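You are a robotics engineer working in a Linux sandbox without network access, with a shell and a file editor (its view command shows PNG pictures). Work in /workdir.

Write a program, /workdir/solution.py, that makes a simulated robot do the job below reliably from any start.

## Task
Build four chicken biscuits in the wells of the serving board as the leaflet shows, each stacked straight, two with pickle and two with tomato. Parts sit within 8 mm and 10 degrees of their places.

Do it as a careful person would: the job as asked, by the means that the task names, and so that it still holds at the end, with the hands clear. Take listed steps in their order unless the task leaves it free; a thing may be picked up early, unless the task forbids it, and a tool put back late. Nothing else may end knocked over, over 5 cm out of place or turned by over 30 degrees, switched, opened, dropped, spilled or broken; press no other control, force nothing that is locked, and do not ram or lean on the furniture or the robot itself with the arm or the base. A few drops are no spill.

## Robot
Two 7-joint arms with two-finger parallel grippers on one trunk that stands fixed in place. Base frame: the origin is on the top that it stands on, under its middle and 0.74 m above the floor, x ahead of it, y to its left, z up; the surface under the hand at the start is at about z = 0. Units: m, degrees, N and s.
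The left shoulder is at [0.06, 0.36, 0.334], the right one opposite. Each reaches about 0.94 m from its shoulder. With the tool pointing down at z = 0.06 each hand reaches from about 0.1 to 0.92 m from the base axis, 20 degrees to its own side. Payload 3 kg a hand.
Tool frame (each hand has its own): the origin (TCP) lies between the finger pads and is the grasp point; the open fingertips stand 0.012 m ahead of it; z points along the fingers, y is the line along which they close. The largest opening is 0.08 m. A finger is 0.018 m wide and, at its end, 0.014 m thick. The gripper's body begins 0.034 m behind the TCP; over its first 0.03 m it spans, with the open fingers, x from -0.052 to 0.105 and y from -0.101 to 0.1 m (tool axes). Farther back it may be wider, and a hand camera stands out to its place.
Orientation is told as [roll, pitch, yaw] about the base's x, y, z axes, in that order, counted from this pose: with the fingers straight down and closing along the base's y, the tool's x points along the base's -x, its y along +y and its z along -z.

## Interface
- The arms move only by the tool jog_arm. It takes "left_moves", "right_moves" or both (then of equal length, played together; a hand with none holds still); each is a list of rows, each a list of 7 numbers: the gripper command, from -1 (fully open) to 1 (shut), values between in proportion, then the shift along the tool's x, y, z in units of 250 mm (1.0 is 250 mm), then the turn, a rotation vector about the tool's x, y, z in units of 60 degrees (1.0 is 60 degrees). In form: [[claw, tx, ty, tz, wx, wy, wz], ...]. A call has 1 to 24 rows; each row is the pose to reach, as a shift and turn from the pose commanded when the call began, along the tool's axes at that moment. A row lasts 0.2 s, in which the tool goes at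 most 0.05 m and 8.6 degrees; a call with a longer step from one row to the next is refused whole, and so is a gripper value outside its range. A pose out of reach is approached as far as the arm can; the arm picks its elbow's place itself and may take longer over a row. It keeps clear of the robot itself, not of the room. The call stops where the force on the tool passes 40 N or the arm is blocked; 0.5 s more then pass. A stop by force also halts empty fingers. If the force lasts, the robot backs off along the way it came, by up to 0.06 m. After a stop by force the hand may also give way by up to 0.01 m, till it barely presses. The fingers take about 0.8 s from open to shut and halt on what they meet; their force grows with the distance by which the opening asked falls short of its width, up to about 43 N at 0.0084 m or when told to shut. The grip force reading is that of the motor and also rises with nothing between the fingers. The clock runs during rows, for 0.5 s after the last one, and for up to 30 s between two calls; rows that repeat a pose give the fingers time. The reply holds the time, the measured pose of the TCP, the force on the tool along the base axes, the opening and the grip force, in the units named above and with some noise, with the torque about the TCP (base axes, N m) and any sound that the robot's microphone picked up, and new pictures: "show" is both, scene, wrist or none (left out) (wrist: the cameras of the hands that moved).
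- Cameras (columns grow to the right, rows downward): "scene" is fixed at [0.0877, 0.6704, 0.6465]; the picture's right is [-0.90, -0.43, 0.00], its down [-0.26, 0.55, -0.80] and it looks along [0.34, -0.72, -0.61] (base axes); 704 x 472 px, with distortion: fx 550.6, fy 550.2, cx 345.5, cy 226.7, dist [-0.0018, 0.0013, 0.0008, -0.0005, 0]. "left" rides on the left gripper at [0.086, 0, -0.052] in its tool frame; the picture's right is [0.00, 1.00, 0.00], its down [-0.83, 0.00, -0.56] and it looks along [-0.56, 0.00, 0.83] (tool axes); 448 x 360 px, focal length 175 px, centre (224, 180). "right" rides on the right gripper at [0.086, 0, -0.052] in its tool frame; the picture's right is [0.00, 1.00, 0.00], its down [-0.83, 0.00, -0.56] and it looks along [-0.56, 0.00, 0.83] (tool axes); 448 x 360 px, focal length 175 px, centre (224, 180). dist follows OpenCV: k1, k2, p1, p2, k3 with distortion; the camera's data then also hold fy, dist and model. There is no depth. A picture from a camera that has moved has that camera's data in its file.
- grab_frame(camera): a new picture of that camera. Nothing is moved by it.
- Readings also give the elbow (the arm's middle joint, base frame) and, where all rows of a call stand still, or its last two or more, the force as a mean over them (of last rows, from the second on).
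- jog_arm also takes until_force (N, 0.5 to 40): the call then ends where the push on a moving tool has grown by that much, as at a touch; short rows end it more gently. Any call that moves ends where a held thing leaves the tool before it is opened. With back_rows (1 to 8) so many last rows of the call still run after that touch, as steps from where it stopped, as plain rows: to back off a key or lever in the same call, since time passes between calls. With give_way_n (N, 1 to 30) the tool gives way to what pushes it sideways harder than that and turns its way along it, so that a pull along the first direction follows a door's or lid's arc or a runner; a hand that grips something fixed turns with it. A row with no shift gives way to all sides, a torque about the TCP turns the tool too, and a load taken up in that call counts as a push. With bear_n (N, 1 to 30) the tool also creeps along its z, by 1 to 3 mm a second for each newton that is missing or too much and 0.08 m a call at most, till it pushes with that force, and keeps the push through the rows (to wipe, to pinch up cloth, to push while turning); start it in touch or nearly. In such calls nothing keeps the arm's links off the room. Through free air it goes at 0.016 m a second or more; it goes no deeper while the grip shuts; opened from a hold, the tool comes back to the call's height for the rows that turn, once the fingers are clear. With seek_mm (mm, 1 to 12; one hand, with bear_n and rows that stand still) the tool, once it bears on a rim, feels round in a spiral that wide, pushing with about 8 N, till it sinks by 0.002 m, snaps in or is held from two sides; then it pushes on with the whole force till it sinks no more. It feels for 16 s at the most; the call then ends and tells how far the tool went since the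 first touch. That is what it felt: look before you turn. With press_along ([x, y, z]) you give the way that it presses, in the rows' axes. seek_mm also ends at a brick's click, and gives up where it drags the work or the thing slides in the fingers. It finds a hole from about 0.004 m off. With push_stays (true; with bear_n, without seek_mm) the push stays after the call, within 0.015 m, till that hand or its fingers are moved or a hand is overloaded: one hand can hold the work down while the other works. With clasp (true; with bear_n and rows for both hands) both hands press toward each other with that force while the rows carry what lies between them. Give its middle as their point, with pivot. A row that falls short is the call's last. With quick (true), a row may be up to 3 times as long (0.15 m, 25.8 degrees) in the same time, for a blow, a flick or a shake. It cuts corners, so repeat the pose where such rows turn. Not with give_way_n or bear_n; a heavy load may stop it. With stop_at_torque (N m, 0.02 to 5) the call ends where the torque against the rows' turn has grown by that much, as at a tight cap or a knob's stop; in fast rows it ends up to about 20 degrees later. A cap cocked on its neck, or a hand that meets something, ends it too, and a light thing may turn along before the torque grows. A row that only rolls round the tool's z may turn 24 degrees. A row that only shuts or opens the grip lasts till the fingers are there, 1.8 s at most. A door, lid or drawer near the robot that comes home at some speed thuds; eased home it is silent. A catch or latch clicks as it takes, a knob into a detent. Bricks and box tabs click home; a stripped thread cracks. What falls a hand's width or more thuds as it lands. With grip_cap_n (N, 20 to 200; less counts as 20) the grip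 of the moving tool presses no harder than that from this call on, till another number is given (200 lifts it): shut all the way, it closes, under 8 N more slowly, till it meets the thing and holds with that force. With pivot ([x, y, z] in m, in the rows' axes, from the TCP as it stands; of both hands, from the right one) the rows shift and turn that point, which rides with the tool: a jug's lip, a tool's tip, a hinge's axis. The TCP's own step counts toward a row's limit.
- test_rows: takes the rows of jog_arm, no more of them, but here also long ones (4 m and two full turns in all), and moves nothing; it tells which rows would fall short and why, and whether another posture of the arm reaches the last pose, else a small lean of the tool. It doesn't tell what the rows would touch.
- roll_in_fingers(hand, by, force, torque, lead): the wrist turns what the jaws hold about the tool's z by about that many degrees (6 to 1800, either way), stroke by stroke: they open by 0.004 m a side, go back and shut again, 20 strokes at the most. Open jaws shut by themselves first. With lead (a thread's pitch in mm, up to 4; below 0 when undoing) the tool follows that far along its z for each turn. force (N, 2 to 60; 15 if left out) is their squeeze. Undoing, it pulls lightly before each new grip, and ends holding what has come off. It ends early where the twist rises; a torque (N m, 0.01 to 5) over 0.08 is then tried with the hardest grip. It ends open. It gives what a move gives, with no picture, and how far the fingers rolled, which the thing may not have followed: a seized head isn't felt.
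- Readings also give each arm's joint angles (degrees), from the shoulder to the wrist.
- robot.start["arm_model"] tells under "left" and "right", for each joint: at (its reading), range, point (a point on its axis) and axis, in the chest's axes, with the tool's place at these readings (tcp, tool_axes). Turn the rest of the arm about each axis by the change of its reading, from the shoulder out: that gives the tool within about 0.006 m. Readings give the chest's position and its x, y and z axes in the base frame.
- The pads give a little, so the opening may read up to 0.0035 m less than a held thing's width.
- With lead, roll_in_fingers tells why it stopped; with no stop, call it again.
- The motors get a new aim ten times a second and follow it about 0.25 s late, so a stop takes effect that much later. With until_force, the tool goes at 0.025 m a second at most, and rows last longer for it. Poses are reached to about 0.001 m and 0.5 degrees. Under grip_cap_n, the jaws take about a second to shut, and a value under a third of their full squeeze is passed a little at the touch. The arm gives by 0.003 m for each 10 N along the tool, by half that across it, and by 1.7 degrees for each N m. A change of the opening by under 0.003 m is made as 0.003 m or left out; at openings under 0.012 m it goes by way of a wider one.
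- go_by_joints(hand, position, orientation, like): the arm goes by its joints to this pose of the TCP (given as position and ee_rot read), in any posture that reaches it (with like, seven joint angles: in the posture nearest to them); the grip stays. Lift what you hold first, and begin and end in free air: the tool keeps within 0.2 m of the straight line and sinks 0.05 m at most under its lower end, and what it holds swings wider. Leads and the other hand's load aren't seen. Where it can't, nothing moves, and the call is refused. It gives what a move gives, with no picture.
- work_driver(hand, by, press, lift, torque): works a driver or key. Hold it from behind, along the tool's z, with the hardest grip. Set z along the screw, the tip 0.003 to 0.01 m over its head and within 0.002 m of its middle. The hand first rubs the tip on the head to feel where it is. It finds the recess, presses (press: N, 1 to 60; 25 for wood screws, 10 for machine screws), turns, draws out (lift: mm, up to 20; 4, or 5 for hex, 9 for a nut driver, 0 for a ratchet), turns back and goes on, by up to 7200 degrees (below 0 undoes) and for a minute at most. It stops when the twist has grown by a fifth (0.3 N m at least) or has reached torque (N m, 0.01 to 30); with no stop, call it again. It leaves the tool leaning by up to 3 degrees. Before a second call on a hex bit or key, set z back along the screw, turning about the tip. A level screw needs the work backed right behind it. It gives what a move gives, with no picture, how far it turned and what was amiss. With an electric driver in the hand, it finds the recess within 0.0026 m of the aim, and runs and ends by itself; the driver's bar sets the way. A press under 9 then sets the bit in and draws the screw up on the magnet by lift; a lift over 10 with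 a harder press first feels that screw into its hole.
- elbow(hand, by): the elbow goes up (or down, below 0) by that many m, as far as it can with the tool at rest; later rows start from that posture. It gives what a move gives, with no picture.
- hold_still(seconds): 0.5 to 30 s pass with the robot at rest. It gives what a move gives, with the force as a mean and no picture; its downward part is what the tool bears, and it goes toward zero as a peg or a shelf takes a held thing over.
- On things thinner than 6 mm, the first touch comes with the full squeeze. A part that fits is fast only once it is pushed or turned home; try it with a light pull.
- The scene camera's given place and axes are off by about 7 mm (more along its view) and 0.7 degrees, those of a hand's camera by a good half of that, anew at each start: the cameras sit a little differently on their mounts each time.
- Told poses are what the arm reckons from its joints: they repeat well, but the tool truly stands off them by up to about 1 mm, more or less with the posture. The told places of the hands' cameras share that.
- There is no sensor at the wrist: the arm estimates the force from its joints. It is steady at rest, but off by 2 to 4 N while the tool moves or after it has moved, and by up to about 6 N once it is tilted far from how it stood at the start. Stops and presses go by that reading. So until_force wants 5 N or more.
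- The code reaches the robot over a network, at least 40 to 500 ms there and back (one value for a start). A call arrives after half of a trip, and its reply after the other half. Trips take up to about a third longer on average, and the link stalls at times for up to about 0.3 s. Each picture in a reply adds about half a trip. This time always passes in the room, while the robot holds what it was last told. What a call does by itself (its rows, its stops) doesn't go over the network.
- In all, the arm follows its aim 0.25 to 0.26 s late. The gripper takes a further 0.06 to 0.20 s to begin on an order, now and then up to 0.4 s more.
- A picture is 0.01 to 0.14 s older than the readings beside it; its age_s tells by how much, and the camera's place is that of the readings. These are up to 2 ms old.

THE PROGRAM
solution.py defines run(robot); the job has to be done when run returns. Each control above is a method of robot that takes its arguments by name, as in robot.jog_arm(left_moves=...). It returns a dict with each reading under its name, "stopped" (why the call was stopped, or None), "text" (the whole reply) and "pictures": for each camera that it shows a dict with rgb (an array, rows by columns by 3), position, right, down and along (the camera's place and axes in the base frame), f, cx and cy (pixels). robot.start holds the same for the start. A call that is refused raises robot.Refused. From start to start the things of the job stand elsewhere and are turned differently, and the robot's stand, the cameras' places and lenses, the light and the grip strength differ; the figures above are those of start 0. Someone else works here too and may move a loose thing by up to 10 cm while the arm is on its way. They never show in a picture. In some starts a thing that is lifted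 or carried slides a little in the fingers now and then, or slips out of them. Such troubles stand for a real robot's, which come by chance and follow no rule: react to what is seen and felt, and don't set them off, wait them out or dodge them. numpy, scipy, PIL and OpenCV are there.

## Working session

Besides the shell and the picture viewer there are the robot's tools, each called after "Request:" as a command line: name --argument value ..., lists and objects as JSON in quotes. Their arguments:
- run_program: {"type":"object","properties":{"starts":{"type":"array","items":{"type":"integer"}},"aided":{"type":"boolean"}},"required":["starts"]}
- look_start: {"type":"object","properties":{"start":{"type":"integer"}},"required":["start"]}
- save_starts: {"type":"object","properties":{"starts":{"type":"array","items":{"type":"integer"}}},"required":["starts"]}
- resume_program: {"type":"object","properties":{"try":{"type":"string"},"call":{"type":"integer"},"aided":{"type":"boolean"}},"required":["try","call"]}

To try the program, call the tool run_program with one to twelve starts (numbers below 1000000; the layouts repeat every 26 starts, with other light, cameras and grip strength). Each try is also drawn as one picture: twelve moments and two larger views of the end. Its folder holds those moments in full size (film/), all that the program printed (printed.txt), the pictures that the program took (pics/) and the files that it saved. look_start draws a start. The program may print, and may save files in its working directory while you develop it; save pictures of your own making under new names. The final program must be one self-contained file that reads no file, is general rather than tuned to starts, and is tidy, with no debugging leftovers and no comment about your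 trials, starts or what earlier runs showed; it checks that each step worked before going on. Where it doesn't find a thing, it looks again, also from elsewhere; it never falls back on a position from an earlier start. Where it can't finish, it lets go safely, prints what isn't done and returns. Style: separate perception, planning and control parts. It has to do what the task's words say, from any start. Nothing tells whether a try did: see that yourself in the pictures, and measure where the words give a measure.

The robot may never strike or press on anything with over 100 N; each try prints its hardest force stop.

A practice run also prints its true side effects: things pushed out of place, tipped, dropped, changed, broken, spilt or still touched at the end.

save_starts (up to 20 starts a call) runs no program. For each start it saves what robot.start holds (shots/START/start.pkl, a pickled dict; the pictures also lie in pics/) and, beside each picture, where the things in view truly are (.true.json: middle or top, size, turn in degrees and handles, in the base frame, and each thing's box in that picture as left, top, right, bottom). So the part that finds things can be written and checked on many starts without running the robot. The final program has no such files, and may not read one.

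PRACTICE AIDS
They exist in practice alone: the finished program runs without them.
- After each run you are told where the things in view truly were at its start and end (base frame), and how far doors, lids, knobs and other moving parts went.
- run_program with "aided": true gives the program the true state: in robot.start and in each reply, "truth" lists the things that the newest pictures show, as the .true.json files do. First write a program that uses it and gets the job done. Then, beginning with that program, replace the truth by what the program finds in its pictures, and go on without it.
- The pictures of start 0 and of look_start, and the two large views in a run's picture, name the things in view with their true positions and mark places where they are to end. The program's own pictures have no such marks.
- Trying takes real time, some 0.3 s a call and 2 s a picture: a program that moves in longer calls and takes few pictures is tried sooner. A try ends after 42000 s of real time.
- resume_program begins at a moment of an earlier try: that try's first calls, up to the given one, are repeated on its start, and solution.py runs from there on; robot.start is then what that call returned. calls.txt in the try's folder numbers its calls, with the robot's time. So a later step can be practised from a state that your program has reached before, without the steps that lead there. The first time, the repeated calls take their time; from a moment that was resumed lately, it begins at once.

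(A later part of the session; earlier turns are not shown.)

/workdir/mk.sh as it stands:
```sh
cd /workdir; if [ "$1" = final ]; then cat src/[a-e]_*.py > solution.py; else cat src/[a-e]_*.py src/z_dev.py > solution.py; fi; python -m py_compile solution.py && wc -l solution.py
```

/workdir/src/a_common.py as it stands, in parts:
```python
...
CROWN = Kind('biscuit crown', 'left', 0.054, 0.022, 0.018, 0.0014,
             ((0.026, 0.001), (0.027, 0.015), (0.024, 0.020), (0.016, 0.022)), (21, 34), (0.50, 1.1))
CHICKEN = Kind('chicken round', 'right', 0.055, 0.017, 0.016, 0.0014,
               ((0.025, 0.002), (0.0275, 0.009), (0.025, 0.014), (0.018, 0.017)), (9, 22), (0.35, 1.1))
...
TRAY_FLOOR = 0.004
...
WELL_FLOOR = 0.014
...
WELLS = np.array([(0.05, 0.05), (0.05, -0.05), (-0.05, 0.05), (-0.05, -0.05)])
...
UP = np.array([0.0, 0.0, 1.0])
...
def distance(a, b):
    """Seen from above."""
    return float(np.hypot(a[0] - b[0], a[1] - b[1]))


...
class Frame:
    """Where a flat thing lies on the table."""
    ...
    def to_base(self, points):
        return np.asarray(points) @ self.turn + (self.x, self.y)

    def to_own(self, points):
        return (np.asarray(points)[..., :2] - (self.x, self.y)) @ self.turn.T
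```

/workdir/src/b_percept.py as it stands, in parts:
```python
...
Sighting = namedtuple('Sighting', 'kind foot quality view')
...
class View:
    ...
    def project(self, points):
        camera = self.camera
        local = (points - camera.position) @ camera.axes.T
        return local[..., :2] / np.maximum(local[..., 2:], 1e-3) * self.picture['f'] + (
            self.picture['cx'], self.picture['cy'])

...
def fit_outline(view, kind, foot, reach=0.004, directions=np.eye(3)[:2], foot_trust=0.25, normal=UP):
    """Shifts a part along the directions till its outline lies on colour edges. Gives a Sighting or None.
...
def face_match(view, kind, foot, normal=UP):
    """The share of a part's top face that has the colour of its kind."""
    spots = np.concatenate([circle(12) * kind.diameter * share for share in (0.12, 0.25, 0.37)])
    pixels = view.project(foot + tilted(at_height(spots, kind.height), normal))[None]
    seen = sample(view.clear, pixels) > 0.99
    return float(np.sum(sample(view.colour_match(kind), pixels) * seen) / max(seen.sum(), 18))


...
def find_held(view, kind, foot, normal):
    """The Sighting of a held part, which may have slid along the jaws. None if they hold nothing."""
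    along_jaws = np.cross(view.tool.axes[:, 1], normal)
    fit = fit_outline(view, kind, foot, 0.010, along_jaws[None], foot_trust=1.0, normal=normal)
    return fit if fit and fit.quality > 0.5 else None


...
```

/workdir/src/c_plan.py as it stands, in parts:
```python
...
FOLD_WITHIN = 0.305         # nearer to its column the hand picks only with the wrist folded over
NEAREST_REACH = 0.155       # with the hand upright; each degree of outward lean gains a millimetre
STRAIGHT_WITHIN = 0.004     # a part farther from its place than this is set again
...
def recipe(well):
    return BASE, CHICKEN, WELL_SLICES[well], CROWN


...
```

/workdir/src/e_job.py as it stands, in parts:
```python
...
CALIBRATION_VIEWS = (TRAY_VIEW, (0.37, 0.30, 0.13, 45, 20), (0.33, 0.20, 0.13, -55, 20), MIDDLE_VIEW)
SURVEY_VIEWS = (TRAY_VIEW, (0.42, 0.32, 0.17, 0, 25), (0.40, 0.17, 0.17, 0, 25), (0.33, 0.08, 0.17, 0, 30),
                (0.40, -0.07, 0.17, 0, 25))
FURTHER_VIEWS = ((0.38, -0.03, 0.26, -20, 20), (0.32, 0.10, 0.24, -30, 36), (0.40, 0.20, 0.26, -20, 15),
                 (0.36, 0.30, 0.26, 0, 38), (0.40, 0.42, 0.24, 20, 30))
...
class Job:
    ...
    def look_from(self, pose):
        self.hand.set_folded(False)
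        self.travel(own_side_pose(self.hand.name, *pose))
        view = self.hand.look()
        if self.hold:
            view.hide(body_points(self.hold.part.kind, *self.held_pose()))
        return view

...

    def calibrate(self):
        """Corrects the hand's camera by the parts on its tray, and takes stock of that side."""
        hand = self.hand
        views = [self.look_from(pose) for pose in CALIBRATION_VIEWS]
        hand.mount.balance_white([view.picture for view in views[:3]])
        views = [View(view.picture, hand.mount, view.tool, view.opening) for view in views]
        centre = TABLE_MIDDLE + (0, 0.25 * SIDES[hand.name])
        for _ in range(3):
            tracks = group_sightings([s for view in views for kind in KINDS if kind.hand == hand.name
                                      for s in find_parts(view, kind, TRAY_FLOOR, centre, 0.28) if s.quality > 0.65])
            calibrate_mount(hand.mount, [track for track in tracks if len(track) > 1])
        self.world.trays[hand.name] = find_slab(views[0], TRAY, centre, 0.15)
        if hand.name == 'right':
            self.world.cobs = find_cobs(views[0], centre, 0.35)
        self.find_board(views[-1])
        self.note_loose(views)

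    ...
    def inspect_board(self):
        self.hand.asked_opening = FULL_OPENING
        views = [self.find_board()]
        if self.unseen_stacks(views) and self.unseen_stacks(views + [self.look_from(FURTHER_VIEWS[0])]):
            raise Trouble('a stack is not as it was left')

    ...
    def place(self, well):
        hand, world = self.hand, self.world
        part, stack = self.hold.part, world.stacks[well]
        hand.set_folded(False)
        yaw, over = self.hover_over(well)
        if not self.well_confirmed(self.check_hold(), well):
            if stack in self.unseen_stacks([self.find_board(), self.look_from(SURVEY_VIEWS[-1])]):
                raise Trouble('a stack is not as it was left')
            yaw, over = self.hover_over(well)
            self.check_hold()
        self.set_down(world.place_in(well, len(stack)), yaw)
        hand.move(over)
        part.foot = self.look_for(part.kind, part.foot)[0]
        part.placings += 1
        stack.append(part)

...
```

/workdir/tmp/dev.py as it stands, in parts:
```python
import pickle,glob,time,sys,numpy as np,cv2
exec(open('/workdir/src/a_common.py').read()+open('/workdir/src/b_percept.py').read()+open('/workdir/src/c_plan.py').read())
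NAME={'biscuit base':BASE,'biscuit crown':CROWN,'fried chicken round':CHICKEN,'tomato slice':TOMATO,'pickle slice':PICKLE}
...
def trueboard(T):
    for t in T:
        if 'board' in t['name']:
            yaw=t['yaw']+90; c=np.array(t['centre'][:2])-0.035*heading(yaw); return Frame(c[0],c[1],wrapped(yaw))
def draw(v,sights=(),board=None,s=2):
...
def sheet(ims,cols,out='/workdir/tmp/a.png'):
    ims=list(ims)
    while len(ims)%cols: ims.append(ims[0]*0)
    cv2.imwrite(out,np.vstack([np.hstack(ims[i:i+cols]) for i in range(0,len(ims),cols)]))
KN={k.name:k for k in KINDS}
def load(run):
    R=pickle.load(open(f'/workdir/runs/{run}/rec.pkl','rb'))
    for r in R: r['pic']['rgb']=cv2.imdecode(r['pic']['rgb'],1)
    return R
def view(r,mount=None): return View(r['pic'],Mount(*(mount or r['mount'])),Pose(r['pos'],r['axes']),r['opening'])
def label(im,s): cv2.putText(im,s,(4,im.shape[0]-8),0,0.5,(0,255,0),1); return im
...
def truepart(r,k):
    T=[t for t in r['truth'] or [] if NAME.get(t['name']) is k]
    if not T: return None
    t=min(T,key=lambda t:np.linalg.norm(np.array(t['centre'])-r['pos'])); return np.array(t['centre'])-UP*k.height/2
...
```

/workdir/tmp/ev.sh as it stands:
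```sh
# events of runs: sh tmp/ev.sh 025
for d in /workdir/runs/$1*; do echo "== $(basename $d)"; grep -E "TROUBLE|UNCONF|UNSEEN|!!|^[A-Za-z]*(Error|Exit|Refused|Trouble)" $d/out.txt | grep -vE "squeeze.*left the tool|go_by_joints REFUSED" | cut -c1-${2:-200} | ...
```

View /workdir/runs/028_start9/film.png

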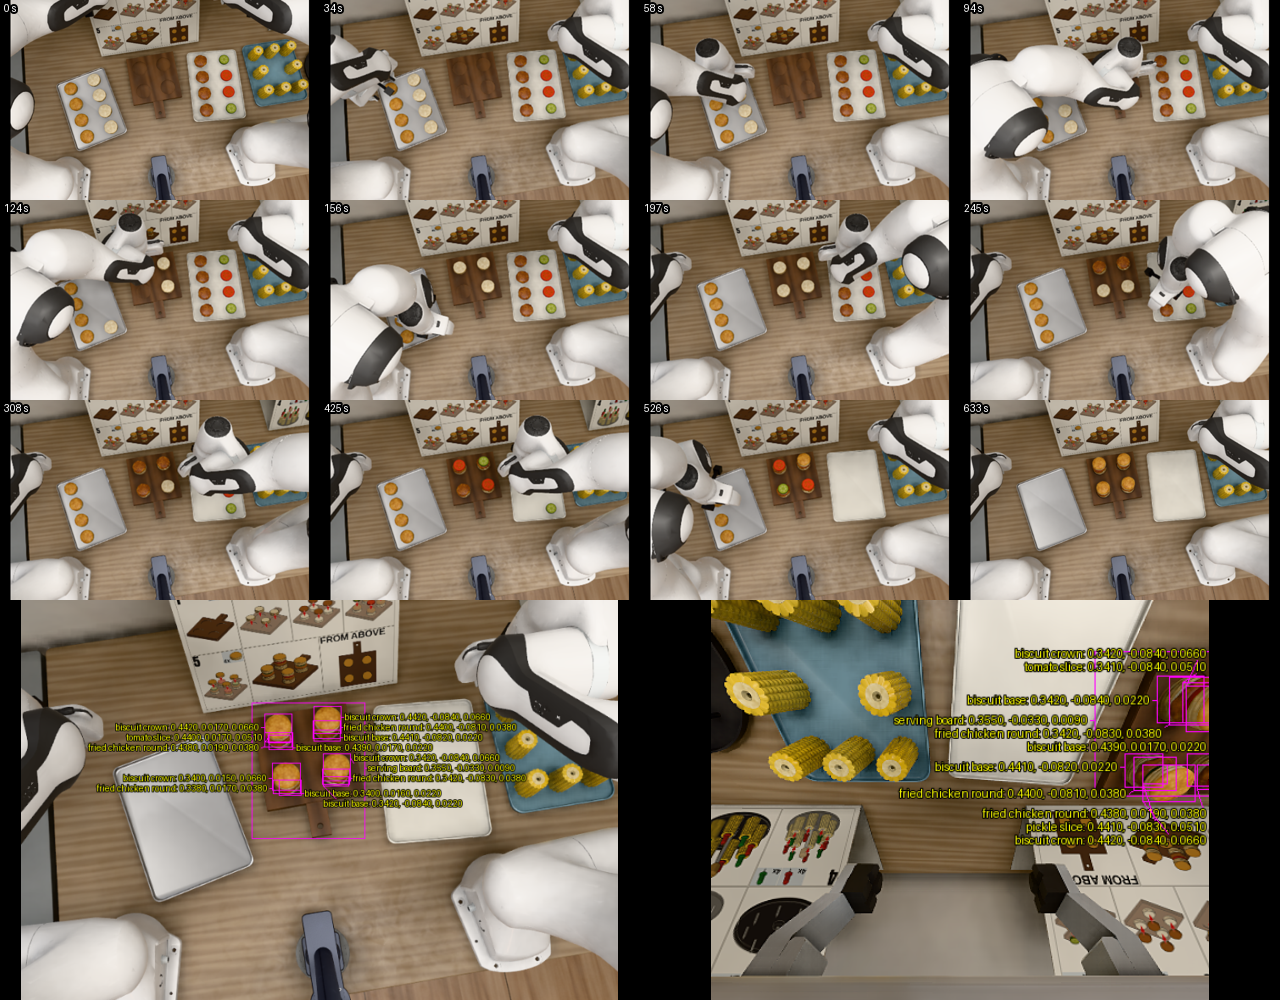

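```bash
cd /workdir && grep -B9 -A14 "TROUBLE" runs/028_start0/out.txt | cut -c1-200; echo; grep -B12 -A36 "TROUBLE" runs/028_start12/out.txt | cut -c1-180; ls runs/028_start9 runs/028_start9/film
```

```text
    47 check_hold<pick t 75 l [0.3415, 0.1477, 0.0567] w 0.0527 F 2.7 uit base [0.341, 0.147, 0.048] rel [0.8, -0.4, 16.7] tilt 0 55.2/0.1 52.7/2.7
      held ([0.1, -0.0, 17.0], 'q 0.93 face 0.67')
    50 check_hold<place t 79 l [0.2704, -0.1122, 0.0762] w 0.0527 F 2.8 uit base [0.27, -0.112, 0.067] rel [0.5, 0.1, 17.2] tilt 1 
      held ([0.8, 0.0, 17.0], 'q 0.79 face 0.60')
    56 look_for<place t 86 l [0.2693, -0.112, 0.076] w 0.0617 F 0.0 uit base [0.244, -0.112, 0.022] rel [25.4, -0.4, 62.0] tilt 0 
      placed 3 [0.2442, -0.1117, 0.014] off 0.5
  grasp biscuit base [0.2714, 0.1554, 0.004] r 0.294 off 0 yaw 136 lean 0/0 fold 1 cost 0.00
    61 look_for<pick t 97 l [0.2718, 0.1549, 0.0566] w 0.0617 F 0.0 uit base [0.326, 0.155, 0.012] rel [38.6, -37.4, 53.1] tilt 0 
    63 look_for<pick t 99 l [0.3008, 0.1267, 0.081] w 0.0617 F 0.2 uit base [0.326, 0.155, 0.012] rel [-1.9, -37.6, 77.1] tilt 0 
TROUBLE 64 a biscuit base is not where it should be
    70 look_from<survey t 113 l [0.3403, 0.2595, 0.1906] w 0.0797 F 0.0  
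    72 look_from<survey t 114 l [0.4199, 0.3207, 0.1698] w 0.0797 F 0.1  
    74 look_from<survey t 117 l [0.3993, 0.1694, 0.1699] w 0.0797 F 0.1  
    76 look_from<survey t 119 l [0.3293, 0.0803, 0.17] w 0.0797 F 0.0  
    78 look_from<survey t 121 l [0.4004, -0.0695, 0.1695] w 0.0797 F 0.1  
    80 look_from<find_board t 122 l [0.3775, -0.0552, 0.1902] w 0.0797 F 0.1  
  board 0.2872 -0.0552 8.2
  loose [('it crown', [0.351, 0.248, 0.004]), ('it crown', [0.212, 0.261, 0.004]), ('it crown', [0.42, 0.242, 0.004]), ('it crown', [0.282, 0.255, 0.004]), ('uit base', [0.327, 0.155, 0.004]), ('uit b
  stacks [(0, []), (1, 0.7), (0, []), (1, 1.4)] 
  grasp biscuit base [0.3265, 0.1552, 0.004] r 0.336 off 0 yaw 0 lean 0/0 fold 0 cost 0.00
    83 look_for<pick t 129 l [0.3263, 0.1554, 0.0573] w 0.0617 F 0.1 uit base [0.326, 0.155, 0.012] rel [-0.1, -0.3, 53.3] tilt 0 
    89 check_hold<pick t 137 l [0.3264, 0.1547, 0.0567] w 0.053 F 1.4 uit base [0.326, 0.154, 0.048] rel [0.4, -0.7, 16.7] tilt 0 55.8/0.0 53.0/2.0
      held ([-0.5, 0.0, 17.0], 'q 0.90 face 0.42')
    92 check_hold<place t 140 l [0.3542, 0.0008, 0.0766] w 0.053 F 1.6 uit base [0.354, 0.001, 0.068] rel [0.2, 0.1, 16.6] tilt 0 

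      held ([-3.7, 0.0, 18.0], 'q 0.74 face 0.81')
    365 check_hold<place t 491 l [0.3609, 0.1071, 0.1174] w 0.0528 F 2.4 it crown [0.365, 0.107, 0.111] rel [-4.2, -0.1, 17.4] tilt 0 
      held ([-4.0, 0.0, 18.0], 'q 0.77 face 0.84')
    371 look_for<place t 498 l [0.362, 0.1076, 0.1182] w 0.0616 F 0.1 it crown [0.341, 0.108, 0.066] rel [20.8, 0.3, 63.3] tilt 0 
      placed 0 [0.3386, 0.1088, 0.055] off 1.8
  grasp biscuit crown [0.188, 0.391, 0.004] r 0.132 off 8 yaw 214 lean -19/-21 fold 1 cost 5.77
    377 look_for<pick t 508 l [0.1945, 0.3953, 0.0617] w 0.0616 F 0.1 it crown [0.186, 0.394, 0.015] rel [12.9, -3.8, 56.8] tilt 0 
  grasp biscuit crown [0.189, 0.3973, 0.004] r 0.134 off 7 yaw 226 lean -15/-20 fold 1 cost 5.30
    380 look_for<pick t 510 l [0.1939, 0.4028, 0.0598] w 0.0616 F 0.1 it crown [0.186, 0.394, 0.015] rel [8.5, 0.3, 56.4] tilt 0 
  !! call 382 jog_arm move<pick<bring<build<do t 512.6 None [('left hand out of reach, approached as far as the arm can', "row 5 (row 5: the arm would meet the robot's body; short 
  !! call 383 jog_arm move<pick<bring<build<do t 513.4 None [('left hand out of reach, approached as far as the arm can', "row 1 (row 1: the arm would meet the robot's body; short 
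  !! call 384 jog_arm move<pick<bring<build<do t 514.2 None [('left hand out of reach, approached as far as the arm can', "row 1 (row 1: the arm would meet the robot's body; short 
TROUBLE 384 the left hand did not reach its goal
    390 look_from<survey t 526 l [0.3405, 0.2598, 0.1907] w 0.0796 F 0.1  
    392 look_from<survey t 528 l [0.4196, 0.3209, 0.1697] w 0.0796 F 0.0  
    394 look_from<survey t 530 l [0.3997, 0.169, 0.1699] w 0.0796 F 0.1  
    396 look_from<survey t 531 l [0.3305, 0.0798, 0.1702] w 0.0796 F 0.1  
    398 look_from<survey t 533 l [0.4001, -0.0697, 0.1696] w 0.0796 F 0.1  
    400 look_from<find_board t 535 l [0.3841, 0.054, 0.1897] w 0.0796 F 0.1  
  board 0.2945 0.0543 5.3
  loose []
  stacks [(4, 0.3), (4, 2.4), (3, 1.7), (4, 3.3)] 
    402 look_from<find_board t 540 l [0.3849, 0.0541, 0.1901] w 0.0796 F 0.1  
  board 0.2945 0.0546 5.3
  stacks [(4, 0.8), (4, 2.1), (3, 1.9), (4, 3.0)] 
    404 look_from<survey t 542 l [0.3384, 0.2597, 0.1899] w 0.0796 F 0.0  
    406 look_from<survey t 543 l [0.4205, 0.3196, 0.1695] w 0.0796 F 0.1  
    408 look_from<survey t 545 l [0.4001, 0.1702, 0.1703] w 0.0796 F 0.1  
    410 look_from<survey t 547 l [0.3301, 0.0796, 0.1698] w 0.0796 F 0.1  
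    412 look_from<survey t 549 l [0.4003, -0.0697, 0.17] w 0.0796 F 0.0  
    414 look_from<survey t 550 l [0.3802, -0.0303, 0.2604] w 0.0796 F 0.0  
    416 look_from<survey t 552 l [0.3197, 0.1, 0.24] w 0.0796 F 0.0  
    418 look_from<survey t 554 l [0.4001, 0.2004, 0.26] w 0.0796 F 0.0  
    420 look_from<survey t 556 l [0.3599, 0.2996, 0.2606] w 0.0796 F 0.1  
    422 look_from<survey t 558 l [0.4, 0.4204, 0.2407] w 0.0796 F 0.1  
    424 look_from<find_board t 561 l [0.3849, 0.0539, 0.1895] w 0.0796 F 0.1  
  board 0.2947 0.0545 5.3
  loose [('it crown', [0.187, 0.393, 0.004])]
  stacks [(4, 0.6), (4, 2.2), (3, 1.7), (4, 3.1)] 
  grasp biscuit crown [0.1867, 0.3935, 0.004] r 0.131 off 8 yaw 215 lean -19/-21 fold 1 cost 5.94
    429 look_for<pick t 577 l [0.1937, 0.3978, 0.0613] w 0.0616 F 0.1 it crown [0.186, 0.394, 0.015] rel [12.4, -1.2, 56.6] tilt 0 
    438 check_hold<pick t 587 l [0.2068, 0.4055, 0.0614] w 0.0526 F 2.8 it crown [0.197, 0.398, 0.052] rel [-4.4, 0.6, 23.4] tilt 1 55.6/0.1 52.8/0.3 62.0/0.1 54.8/0.1 52.6/2.7
      held ([-2.9, -0.0, 23.2], 'q 0.72 face 0.53')
  grasp biscuit crown [0.2568, 0.3855, 0.004] r 0.198 off 0 yaw 217 lean 0/-5 fold 1 cost 0.33
    447 look_for<pick t 598 l [0.2572, 0.3851, 0.0586] w 0.0616 F 0.1 it crown [0.254, 0.387, 0.015] rel [2.9, -3.4, 54.5] tilt 0 
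    456 check_hold<pick t 609 l [0.2693, 0.3914, 0.0588] w 0.0528 F 3.8 it crown [0.266, 0.389, 0.052] rel [-2.6, -0.2, 18.1] tilt 5 55.6/0.1 52.8/0.9 62.0/0.1 54.8/0.1 52.8/2.9
      held ([-3.3, -0.0, 18.0], 'q 0.66 face 0.81')
  !! call 457 go_by_joints REFUSED it found no way there; nothing moved
  !! call 457 go_by_joints REFUSED it found no way there; nothing moved
runs/028_start9:
calls.txt
film
film.png
out.txt
pics
printed.txt
rec.pkl
solution.py

runs/028_start9/film:
00_0s.png
01_34s.png
02_58s.png
03_94s.png
04_124s.png
05_156s.png
06_197s.png
07_245s.png
08_308s.png
09_425s.png
10_526s.png
11_633s.png
```

```bash
cd /workdir && cat > tmp/t14.py <<'EOF'
import cv2,numpy as np
ims=[]
for i in (1,2,3,5,7,9,11,14,17,20,22,25):
    im=cv2.imread(f'/workdir/shots/{i}/pics/000_scene.png') 
    if im is None:
        import pickle; im=pickle.load(open(f'/workdir/shots/{i}/start.pkl','rb'))['pictures']['scene']['rgb'][...,::-1]
    ims.append(cv2.resize(im[30:270,100:380],None,fx=1.6,fy=1.6,interpolation=cv2.INTER_CUBIC))
cv2.imwrite('/workdir/tmp/a.png',np.vstack([np.hstack(ims[i:i+4]) for i in (0,4,8)]))
EOF
python tmp/t14.py; cat > tmp/bias.py <<'EOF'
exec(open('/workdir/tmp/dev.py').read())
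from collections import defaultdict
D=defaultdict(list)
for run in sys.argv[1:]:
  for d in sorted(glob.glob(f'/workdir/runs/{run}*/rec.pkl')):
    R=load(d.split('/')[-2])
    for r in R:
        if not r['kind']: continue
        k=KN[r['kind']]; f=truepart(r,k)
        if f is None: continue
        v=view(r)
        if r['tag'].startswith('look_for'):
            if distance(f,r['pos'])>0.035: continue
            if 'pick' in r['tag'] and f[2]<0.006: f[2]=TRAY_FLOOR
            s=fit_outline(v,k,f)
            if s is None: continue
            lean=np.degrees(np.arcsin(r['axes'][2,0])); way=r['axes'][:,0]*(1,1,0); way/=np.linalg.norm(way)
            D[k.name,r['tag'][9:],'lean' if lean<-7 else ''].append([(s.foot-f)@way*1000,(s.foot-f)@r['axes'][:,1]*1000,s.quality,face_match(v,k,s.foot)])
        elif np.linalg.norm(f-r['pos'])<0.03:
            n=r['axes']@r['held'][1]; s=find_held(v,k,f,n)
            if s and n[2]>0.99: D[k.name,r['tag'][6:],''].append([(s.foot-f)@r['axes'][:,0]*1000,0,s.quality,face_match(v,k,s.foot,n)])
for key in sorted(D):
    a=np.array(D[key]); print('%-40s n%3d x %5.1f+-%.1f y %5.1f+-%.1f q min %.2f med %.2f face min %.2f'%(' '.join(key),len(a),a[:,0].mean(),a[:,0].std(),a[:,1].mean(),a[:,1].std(),a[:,2].min(),np.median(a[:,2]),a[:,3].min()))
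EOF
python tmp/bias.py 028 025
```

```text
Traceback (most recent call last):
  File "/workdir/tmp/bias.py", line 20, in <module>
    n=r['axes']@r['held'][1]; s=find_held(v,k,f,n)
      ~~~~~~~~~^~~~~~~~~~~~~
ValueError: matmul: Input operand 1 does not have enough dimensions (has 0, gufunc core with signature (n?,k),(k,m?)->(n?,m?) requires 1)
```

View /workdir/tmp/a.png

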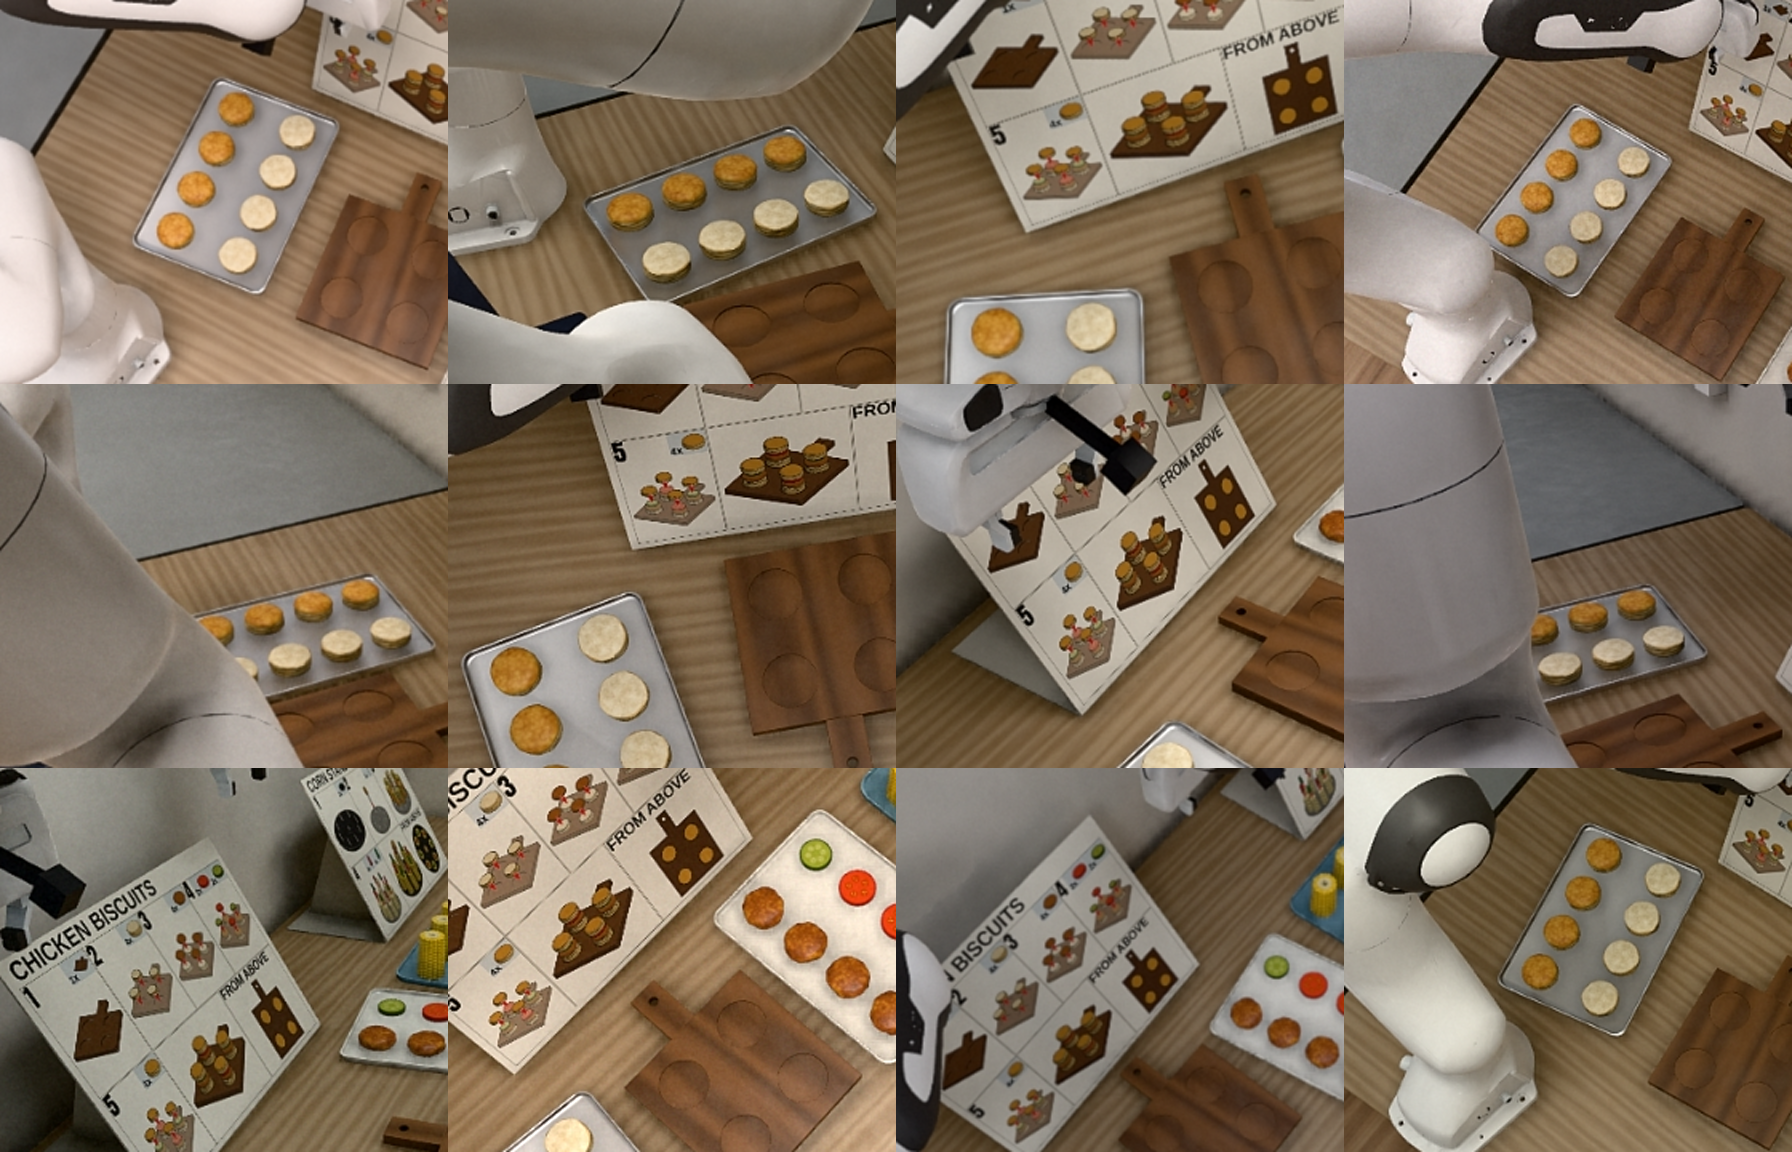

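```bash
cd /workdir && python tmp/bias.py 028; cat > tmp/t15.py <<'EOF'
exec(open('/workdir/tmp/dev.py').read())
ims=[]
for run,kn,cnt in (('028_start12','biscuit crown',(0,1,2,3,8,9)),('028_start9','chicken round',(0,1,2,3,4,5))):
    R=[r for r in load(run) if r['kind']==kn]
    for i in cnt:
        r=R[i]; k=KN[kn]; f=truepart(r,k); v=view(r)
        im=draw(v,[Sighting(k,f,0,v)],None,3); c=(v.project(f+UP*.01)*3).astype(int)
        ims.append(label(im[c[1]-160:c[1]+160,c[0]-200:c[0]+200].copy(),r['tag']))
sheet(ims,4)
EOF
python tmp/t15.py
```

```text
biscuit base hold<pick                   n 13 x   0.1+-0.8 y   0.0+-0.0 q min 0.80 med 0.90 face min 0.07
biscuit base hold<place                  n 12 x   0.5+-0.7 y   0.0+-0.0 q min 0.71 med 0.88 face min 0.30
biscuit base pick                        n 12 x   0.3+-1.0 y  -0.2+-0.5 q min 0.82 med 0.94 face min 0.74
biscuit base pick lean                   n  1 x   0.7+-0.0 y   0.7+-0.0 q min 0.85 med 0.85 face min 0.92
biscuit base place                       n 12 x   0.2+-0.6 y  -0.1+-0.5 q min 0.95 med 0.96 face min 1.00
biscuit crown hold<pick                  n  8 x   0.3+-0.7 y   0.0+-0.0 q min 0.62 med 0.73 face min 0.49
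biscuit crown hold<place                 n  9 x   0.7+-0.7 y   0.0+-0.0 q min 0.72 med 0.78 face min 0.77
biscuit crown pick                       n  7 x   2.8+-1.2 y  -0.3+-0.5 q min 0.74 med 0.82 face min 0.84
biscuit crown pick lean                  n  5 x   4.1+-0.5 y  -0.5+-0.9 q min 0.74 med 0.77 face min 0.85
biscuit crown place                      n  9 x   1.1+-0.9 y  -0.1+-0.5 q min 0.88 med 0.93 face min 0.98
chicken round hold<pick                  n 12 x  -1.7+-0.9 y   0.0+-0.0 q min 0.79 med 0.91 face min 0.81
chicken round hold<place                 n 12 x  -1.2+-0.5 y   0.0+-0.0 q min 0.73 med 0.84 face min 0.86
chicken round pick                       n 12 x  -0.5+-0.5 y  -0.1+-0.8 q min 0.86 med 0.91 face min 0.92
chicken round place                      n 12 x   0.2+-0.3 y  -0.4+-0.7 q min 0.74 med 0.85 face min 0.99
pickle slice hold<pick                   n  3 x  -0.1+-0.7 y   0.0+-0.0 q min 0.91 med 0.93 face min 0.99
pickle slice hold<place                  n  6 x   0.1+-0.6 y   0.0+-0.0 q min 0.85 med 0.92 face min 1.00
pickle slice pick                        n  3 x   0.3+-0.2 y   0.1+-0.4 q min 0.97 med 0.99 face min 1.00
pickle slice pick lean                   n  3 x  -0.2+-0.4 y   0.1+-0.4 q min 0.92 med 0.93 face min 1.00
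pickle slice place                       n  6 x   0.2+-0.5 y  -0.2+-0.5 q min 0.91 med 0.96 face min 1.00
tomato slice hold<pick                   n  6 x  -0.8+-0.7 y   0.0+-0.0 q min 0.91 med 0.96 face min 0.92
tomato slice hold<place                  n  6 x  -0.1+-0.8 y   0.0+-0.0 q min 0.86 med 0.96 face min 0.87
tomato slice pick                        n  6 x  -0.0+-0.2 y  -0.1+-0.6 q min 0.96 med 0.98 face min 0.92
tomato slice place                       n  6 x  -0.1+-0.5 y  -0.2+-0.6 q min 0.94 med 0.96 face min 0.90Traceback (most recent call last):
  File "/workdir/tmp/t15.py", line 8, in <module>
    ims.append(label(im[c[1]-160:c[1]+160,c[0]-200:c[0]+200].copy(),r['tag']))
               ~~~~~^^^^^^^^^^^^^^^^^^^^^^^^^^^^^^^^^^^^^^^^^^^^^^^^^^^^^^^^^
  File "<string>", line 29, in label
cv2.error: OpenCV(4.12.0) :-1: error: (-5:Bad argument) in function 'putText'
> Overload resolution failed:
>  - Layout of the output array img is incompatible with cv::Mat
>  - Expected Ptr<cv::UMat> for argument 'img'
```

View /workdir/tmp/a.png

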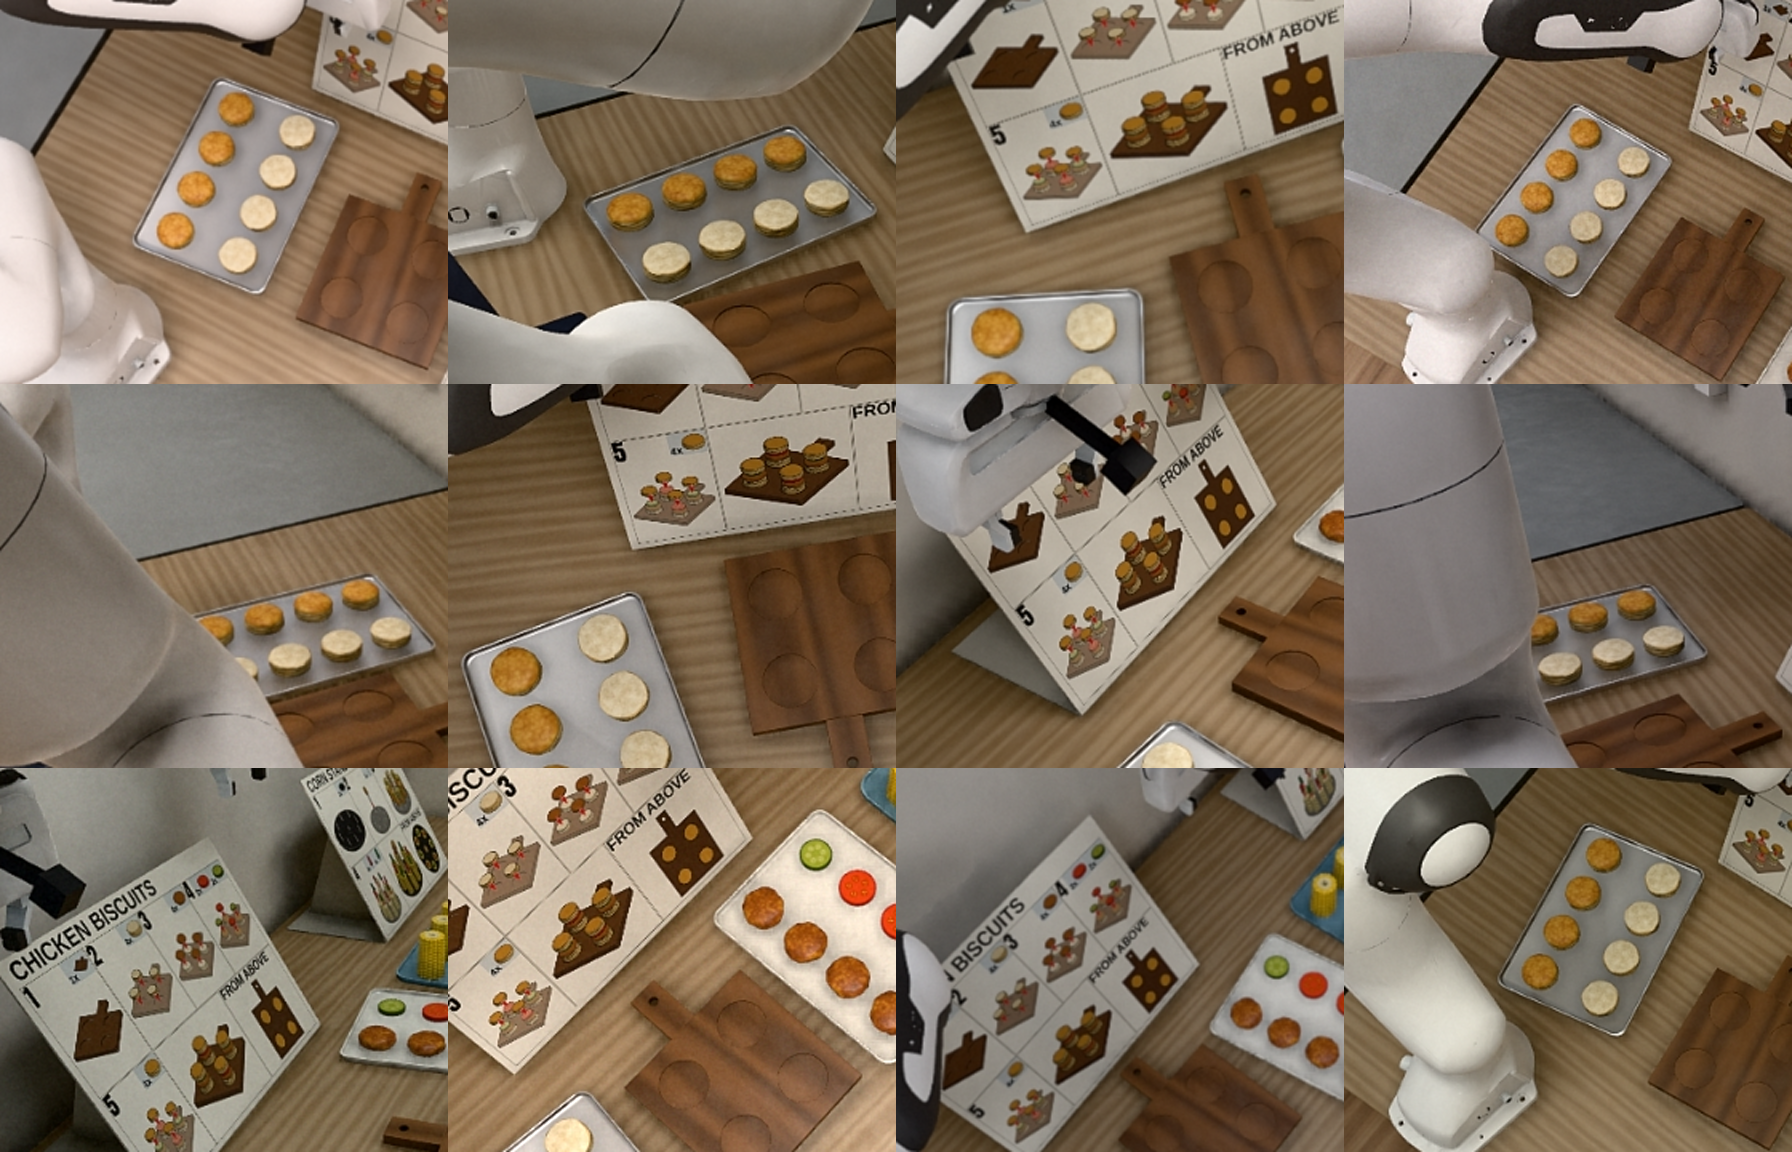

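```bash
cd /workdir && cat > tmp/t15.py <<'EOF'
exec(open('/workdir/tmp/dev.py').read())
import dataclasses
def data(k):
    out=[]
    for run in ('028_start0','028_start9','028_start12'):
        for r in load(run):
            if r['kind']==k.name:
                f=truepart(r,k)
                if f is None or distance(f,r['pos'])>0.035: continue
                if r['tag'].startswith('look_for'):
                    if f[2]<0.006: f[2]=TRAY_FLOOR
                    out.append((view(r),f,r['tag'][9:],r['axes'][:,0]*(1,1,0)))
                elif (r['axes']@r['held'][1])[2]>0.99: out.append((view(r),f,'held',r['axes'][:,0]))
            elif r['tag'].endswith('calibrate'): pass
    return out
def ev(k,D):
    o={}
    for v,f,tag,way in D:
        s=find_held(v,k,f,UP) if tag=='held' else fit_outline(v,k,f)
        if s: o.setdefault(tag,[]).append([(s.foot-f)@way*1000,s.quality])
    return ' | '.join('%s %.1f+-%.1f q%.2f'%(t,np.mean(a,0)[0],np.std(a,0)[0],np.mean(a,0)[1]) for t,a in sorted(o.items()))
D=data(CROWN)
for prof in [CROWN.profile,((0.026,0.001),(0.027,0.012),(0.024,0.017),(0.016,0.021)),((0.026,0.001),(0.027,0.011),(0.0235,0.016),(0.014,0.0205)),((0.026,0.001),(0.027,0.013),(0.022,0.018),(0.012,0.0215)),((0.026,0.001),(0.027,0.010),(0.022,0.016),(0.012,0.0205)),((0.0265,0.001),(0.0265,0.012),(0.022,0.017),(0.012,0.021))]:
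    print(prof,ev(dataclasses.replace(CROWN,profile=prof),D))
D=data(CHICKEN)
for prof in [CHICKEN.profile,((0.024,0.003),(0.027,0.009),(0.025,0.014),(0.018,0.017)),((0.0235,0.002),(0.027,0.009),(0.025,0.0145),(0.018,0.017)),((0.023,0.002),(0.0265,0.008),(0.0255,0.014),(0.018,0.017))]:
    print(prof,ev(dataclasses.replace(CHICKEN,profile=prof),D))
EOF
python tmp/t15.py
```

```text
((0.026, 0.001), (0.027, 0.015), (0.024, 0.02), (0.016, 0.022)) held 0.7+-0.9 q0.80 | pick 3.2+-1.1 q0.80 | place 1.1+-0.9 q0.93
((0.026, 0.001), (0.027, 0.012), (0.024, 0.017), (0.016, 0.021)) held -0.2+-0.9 q0.73 | pick -1.2+-0.6 q0.93 | place -1.2+-0.9 q0.91
((0.026, 0.001), (0.027, 0.011), (0.0235, 0.016), (0.014, 0.0205)) held -3.6+-4.3 q0.62 | pick -3.5+-1.2 q0.88 | place -2.9+-1.0 q0.89
((0.026, 0.001), (0.027, 0.013), (0.022, 0.018), (0.012, 0.0215)) held -1.1+-2.4 q0.70 | pick -1.9+-0.8 q0.91 | place -1.3+-0.9 q0.92
((0.026, 0.001), (0.027, 0.01), (0.022, 0.016), (0.012, 0.0205)) held -5.6+-5.1 q0.62 | pick -5.4+-1.3 q0.84 | place -4.2+-0.7 q0.87
((0.0265, 0.001), (0.0265, 0.012), (0.022, 0.017), (0.012, 0.021)) held -2.8+-3.5 q0.61 | pick -3.7+-1.1 q0.88 | place -3.1+-1.0 q0.88
((0.025, 0.002), (0.0275, 0.009), (0.025, 0.014), (0.018, 0.017)) held -1.4+-0.7 q0.86 | pick -0.5+-0.5 q0.91 | place 0.2+-0.3 q0.84
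((0.024, 0.003), (0.027, 0.009), (0.025, 0.014), (0.018, 0.017)) held 0.3+-0.7 q0.77 | pick 0.1+-0.6 q0.90 | place 0.5+-0.3 q0.83
((0.0235, 0.002), (0.027, 0.009), (0.025, 0.0145), (0.018, 0.017)) held 0.1+-0.7 q0.84 | pick 0.5+-0.5 q0.92 | place 0.7+-0.3 q0.83
((0.023, 0.002), (0.0265, 0.008), (0.0255, 0.014), (0.018, 0.017)) held 0.6+-0.6 q0.79 | pick 0.8+-0.5 q0.92 | place 1.0+-0.3 q0.81
```

```bash
cd /workdir && python - <<'EOF'
p='src/a_common.py'; t=open(p).read()
t=t.replace("((0.026, 0.001), (0.027, 0.015), (0.024, 0.020), (0.016, 0.022))","((0.0265, 0.001), (0.027, 0.013), (0.024, 0.018), (0.016, 0.0212))")
t=t.replace("((0.025, 0.002), (0.0275, 0.009), (0.025, 0.014), (0.018, 0.017))","((0.024, 0.002), (0.027, 0.009), (0.025, 0.0143), (0.018, 0.017))")
open(p,'w').write(t)
p='src/e_job.py'; t=open(p).read()
old=t[t.index('SURVEY_VIEWS ='):t.index('FURTHER_VIEWS =')]
t=t.replace(old,'''SURVEY_VIEWS = ((0.35, 0.15, 0.18, 0, 34), (0.36, 0.34, 0.18, 0, 34), (0.43, 0.32, 0.17, 0, 22),
                (0.43, 0.15, 0.17, 0, 22), (0.43, -0.03, 0.17, 0, 22), (0.33, -0.03, 0.17, 0, 30))
''')
t=t.replace("self.look_from(SURVEY_VIEWS[-1])","self.look_from(FURTHER_VIEWS[0])")
open(p,'w').write(t)
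p='src/c_plan.py'; t=open(p).read()
t=t.replace("NEAREST_REACH = 0.155 ","NEAREST_REACH = 0.157 ")
open(p,'w').write(t)
EOF
sed -i 's/^for prof in \[CROWN.profile.*/for prof in [CROWN.profile]:/; s/^for prof in \[CHICKEN.profile.*/for prof in [CHICKEN.profile]:/' tmp/t15.py; python tmp/t15.py; sh mk.sh
cat > tmp/res.py <<'EOF'
"""summary of runs: python tmp/res.py 029"""
exec(open('/workdir/tmp/dev.py').read())
import re,os
for pre in sys.argv[1:]:
  for d in sorted(glob.glob(f'/workdir/runs/{pre}*')):
    if not os.path.exists(d+'/rec.pkl'): print(d,'no rec'); continue
    R=pickle.load(open(d+'/rec.pkl','rb')); out=open(d+'/out.txt').read()
    last={}; 
    errs=[]; B=None
    for r in R:
        if r['truth']: B=trueboard(r['truth']) or B
    # every sighting of a placed part in the last views
    for r in R:
        for t in r['truth'] or []:
            k=NAME.get(t['name'])
            if k and B:
                o=np.linalg.norm(WELLS-B.to_own(np.array(t['centre'])),axis=1); w=o.argmin()
                if o[w]<0.02 and k in recipe(w) and abs(t['centre'][2]-k.height/2-WELL_FLOOR-sum(x.height for x in recipe(w)[:recipe(w).index(k)]))<0.005: last[w,k.name]=(o[w]*1000,t['tilt'],r['n'])
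    sl=[]
    for r in R:
        if r['tag']=='check_hold<place':
            k=KN[r['kind']]; T=[t for t in r['truth'] or [] if NAME.get(t['name']) is k and np.linalg.norm(np.array(t['centre'])-r['pos'])<0.03]
            if T:
                rel=(np.array(T[0]['centre'])-UP*k.height/2-r['pos'])@r['axes']*1000-(0,0,k.grasp_height*1000)
                if np.abs(rel).max()>2.5 or T[0]['tilt']>5: sl.append('%d:%s x%.0f z%.0f t%d'%(r['n'],k.name[-5:],rel[0],rel[2],T[0]['tilt']))
    e=np.array([v[:2] for v in last.values()]) if last else np.zeros((1,2))
    print(os.path.basename(d),'t %.0f placed %d max %.1f tilt %d'%(R[-1]['t'],len(last),e[:,0].max(),e[:,1].max()),'placings',out.count('placed'),'board err %.1f'%(1000*max(distance(B.to_base(w),Frame(*R[-1]['board']).to_base(w)) for w in WELLS)) if B else '','slid',sl)
    for l in out.splitlines():
        if re.search(r'TROUBLE|UNCONF|UNSEEN|!!|^\S*(Error|Exit|Refused|Trouble)',l) and not re.search('squeeze.*left the tool|go_by_joints REFUSED',l): print('     ',re.sub(r'stopped in row|\(left hand\)|\(right hand\)|out of reach, approached as far as the arm can|jog_arm','',l.strip())[:170])
EOF
python tmp/res.py 028
```

```text
((0.0265, 0.001), (0.027, 0.013), (0.024, 0.018), (0.016, 0.0212)) held -0.5+-0.9 q0.86 | pick -0.1+-0.6 q0.92 | place -0.4+-0.9 q0.96
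((0.024, 0.002), (0.027, 0.009), (0.025, 0.0143), (0.018, 0.017)) held -0.4+-0.7 q0.84 | pick 0.2+-0.5 q0.92 | place 0.6+-0.3 q0.83
1321 solution.py
028_start0 t 560 placed 15 max 3.8 tilt 0 placings 16 board err 2.0 slid ['373:crown x-4 z-0 t0']
      TROUBLE 64 a biscuit base is not where it should be
028_start12 t 629 placed 15 max 2.4 tilt 0 placings 16 board err 1.0 slid ['342:crown x-4 z1 t0', '365:crown x-4 z-1 t0', '463:crown x-5 z-0 t0']
      !! call 382  move<pick<bring<build<do t 512.6 None [('left hand ', "row 5 (row 5: the arm would meet the robot's body; short by 0.007 m and 1.0 degrees)")] [0.1932, 0.403
      !! call 383  move<pick<bring<build<do t 513.4 None [('left hand ', "row 1 (row 1: the arm would meet the robot's body; short by 0.003 m and 1.0 degrees)")] [0.1932, 0.403
      !! call 384  move<pick<bring<build<do t 514.2 None [('left hand ', "row 1 (row 1: the arm would meet the robot's body; short by 0.004 m and 1.0 degrees)")] [0.1932, 0.403
      TROUBLE 384 the left hand did not reach its goal
028_start9 t 628 placed 15 max 3.2 tilt 0 placings 16 board err 2.4 slid ['382:crown x-3 z0 t1']
```

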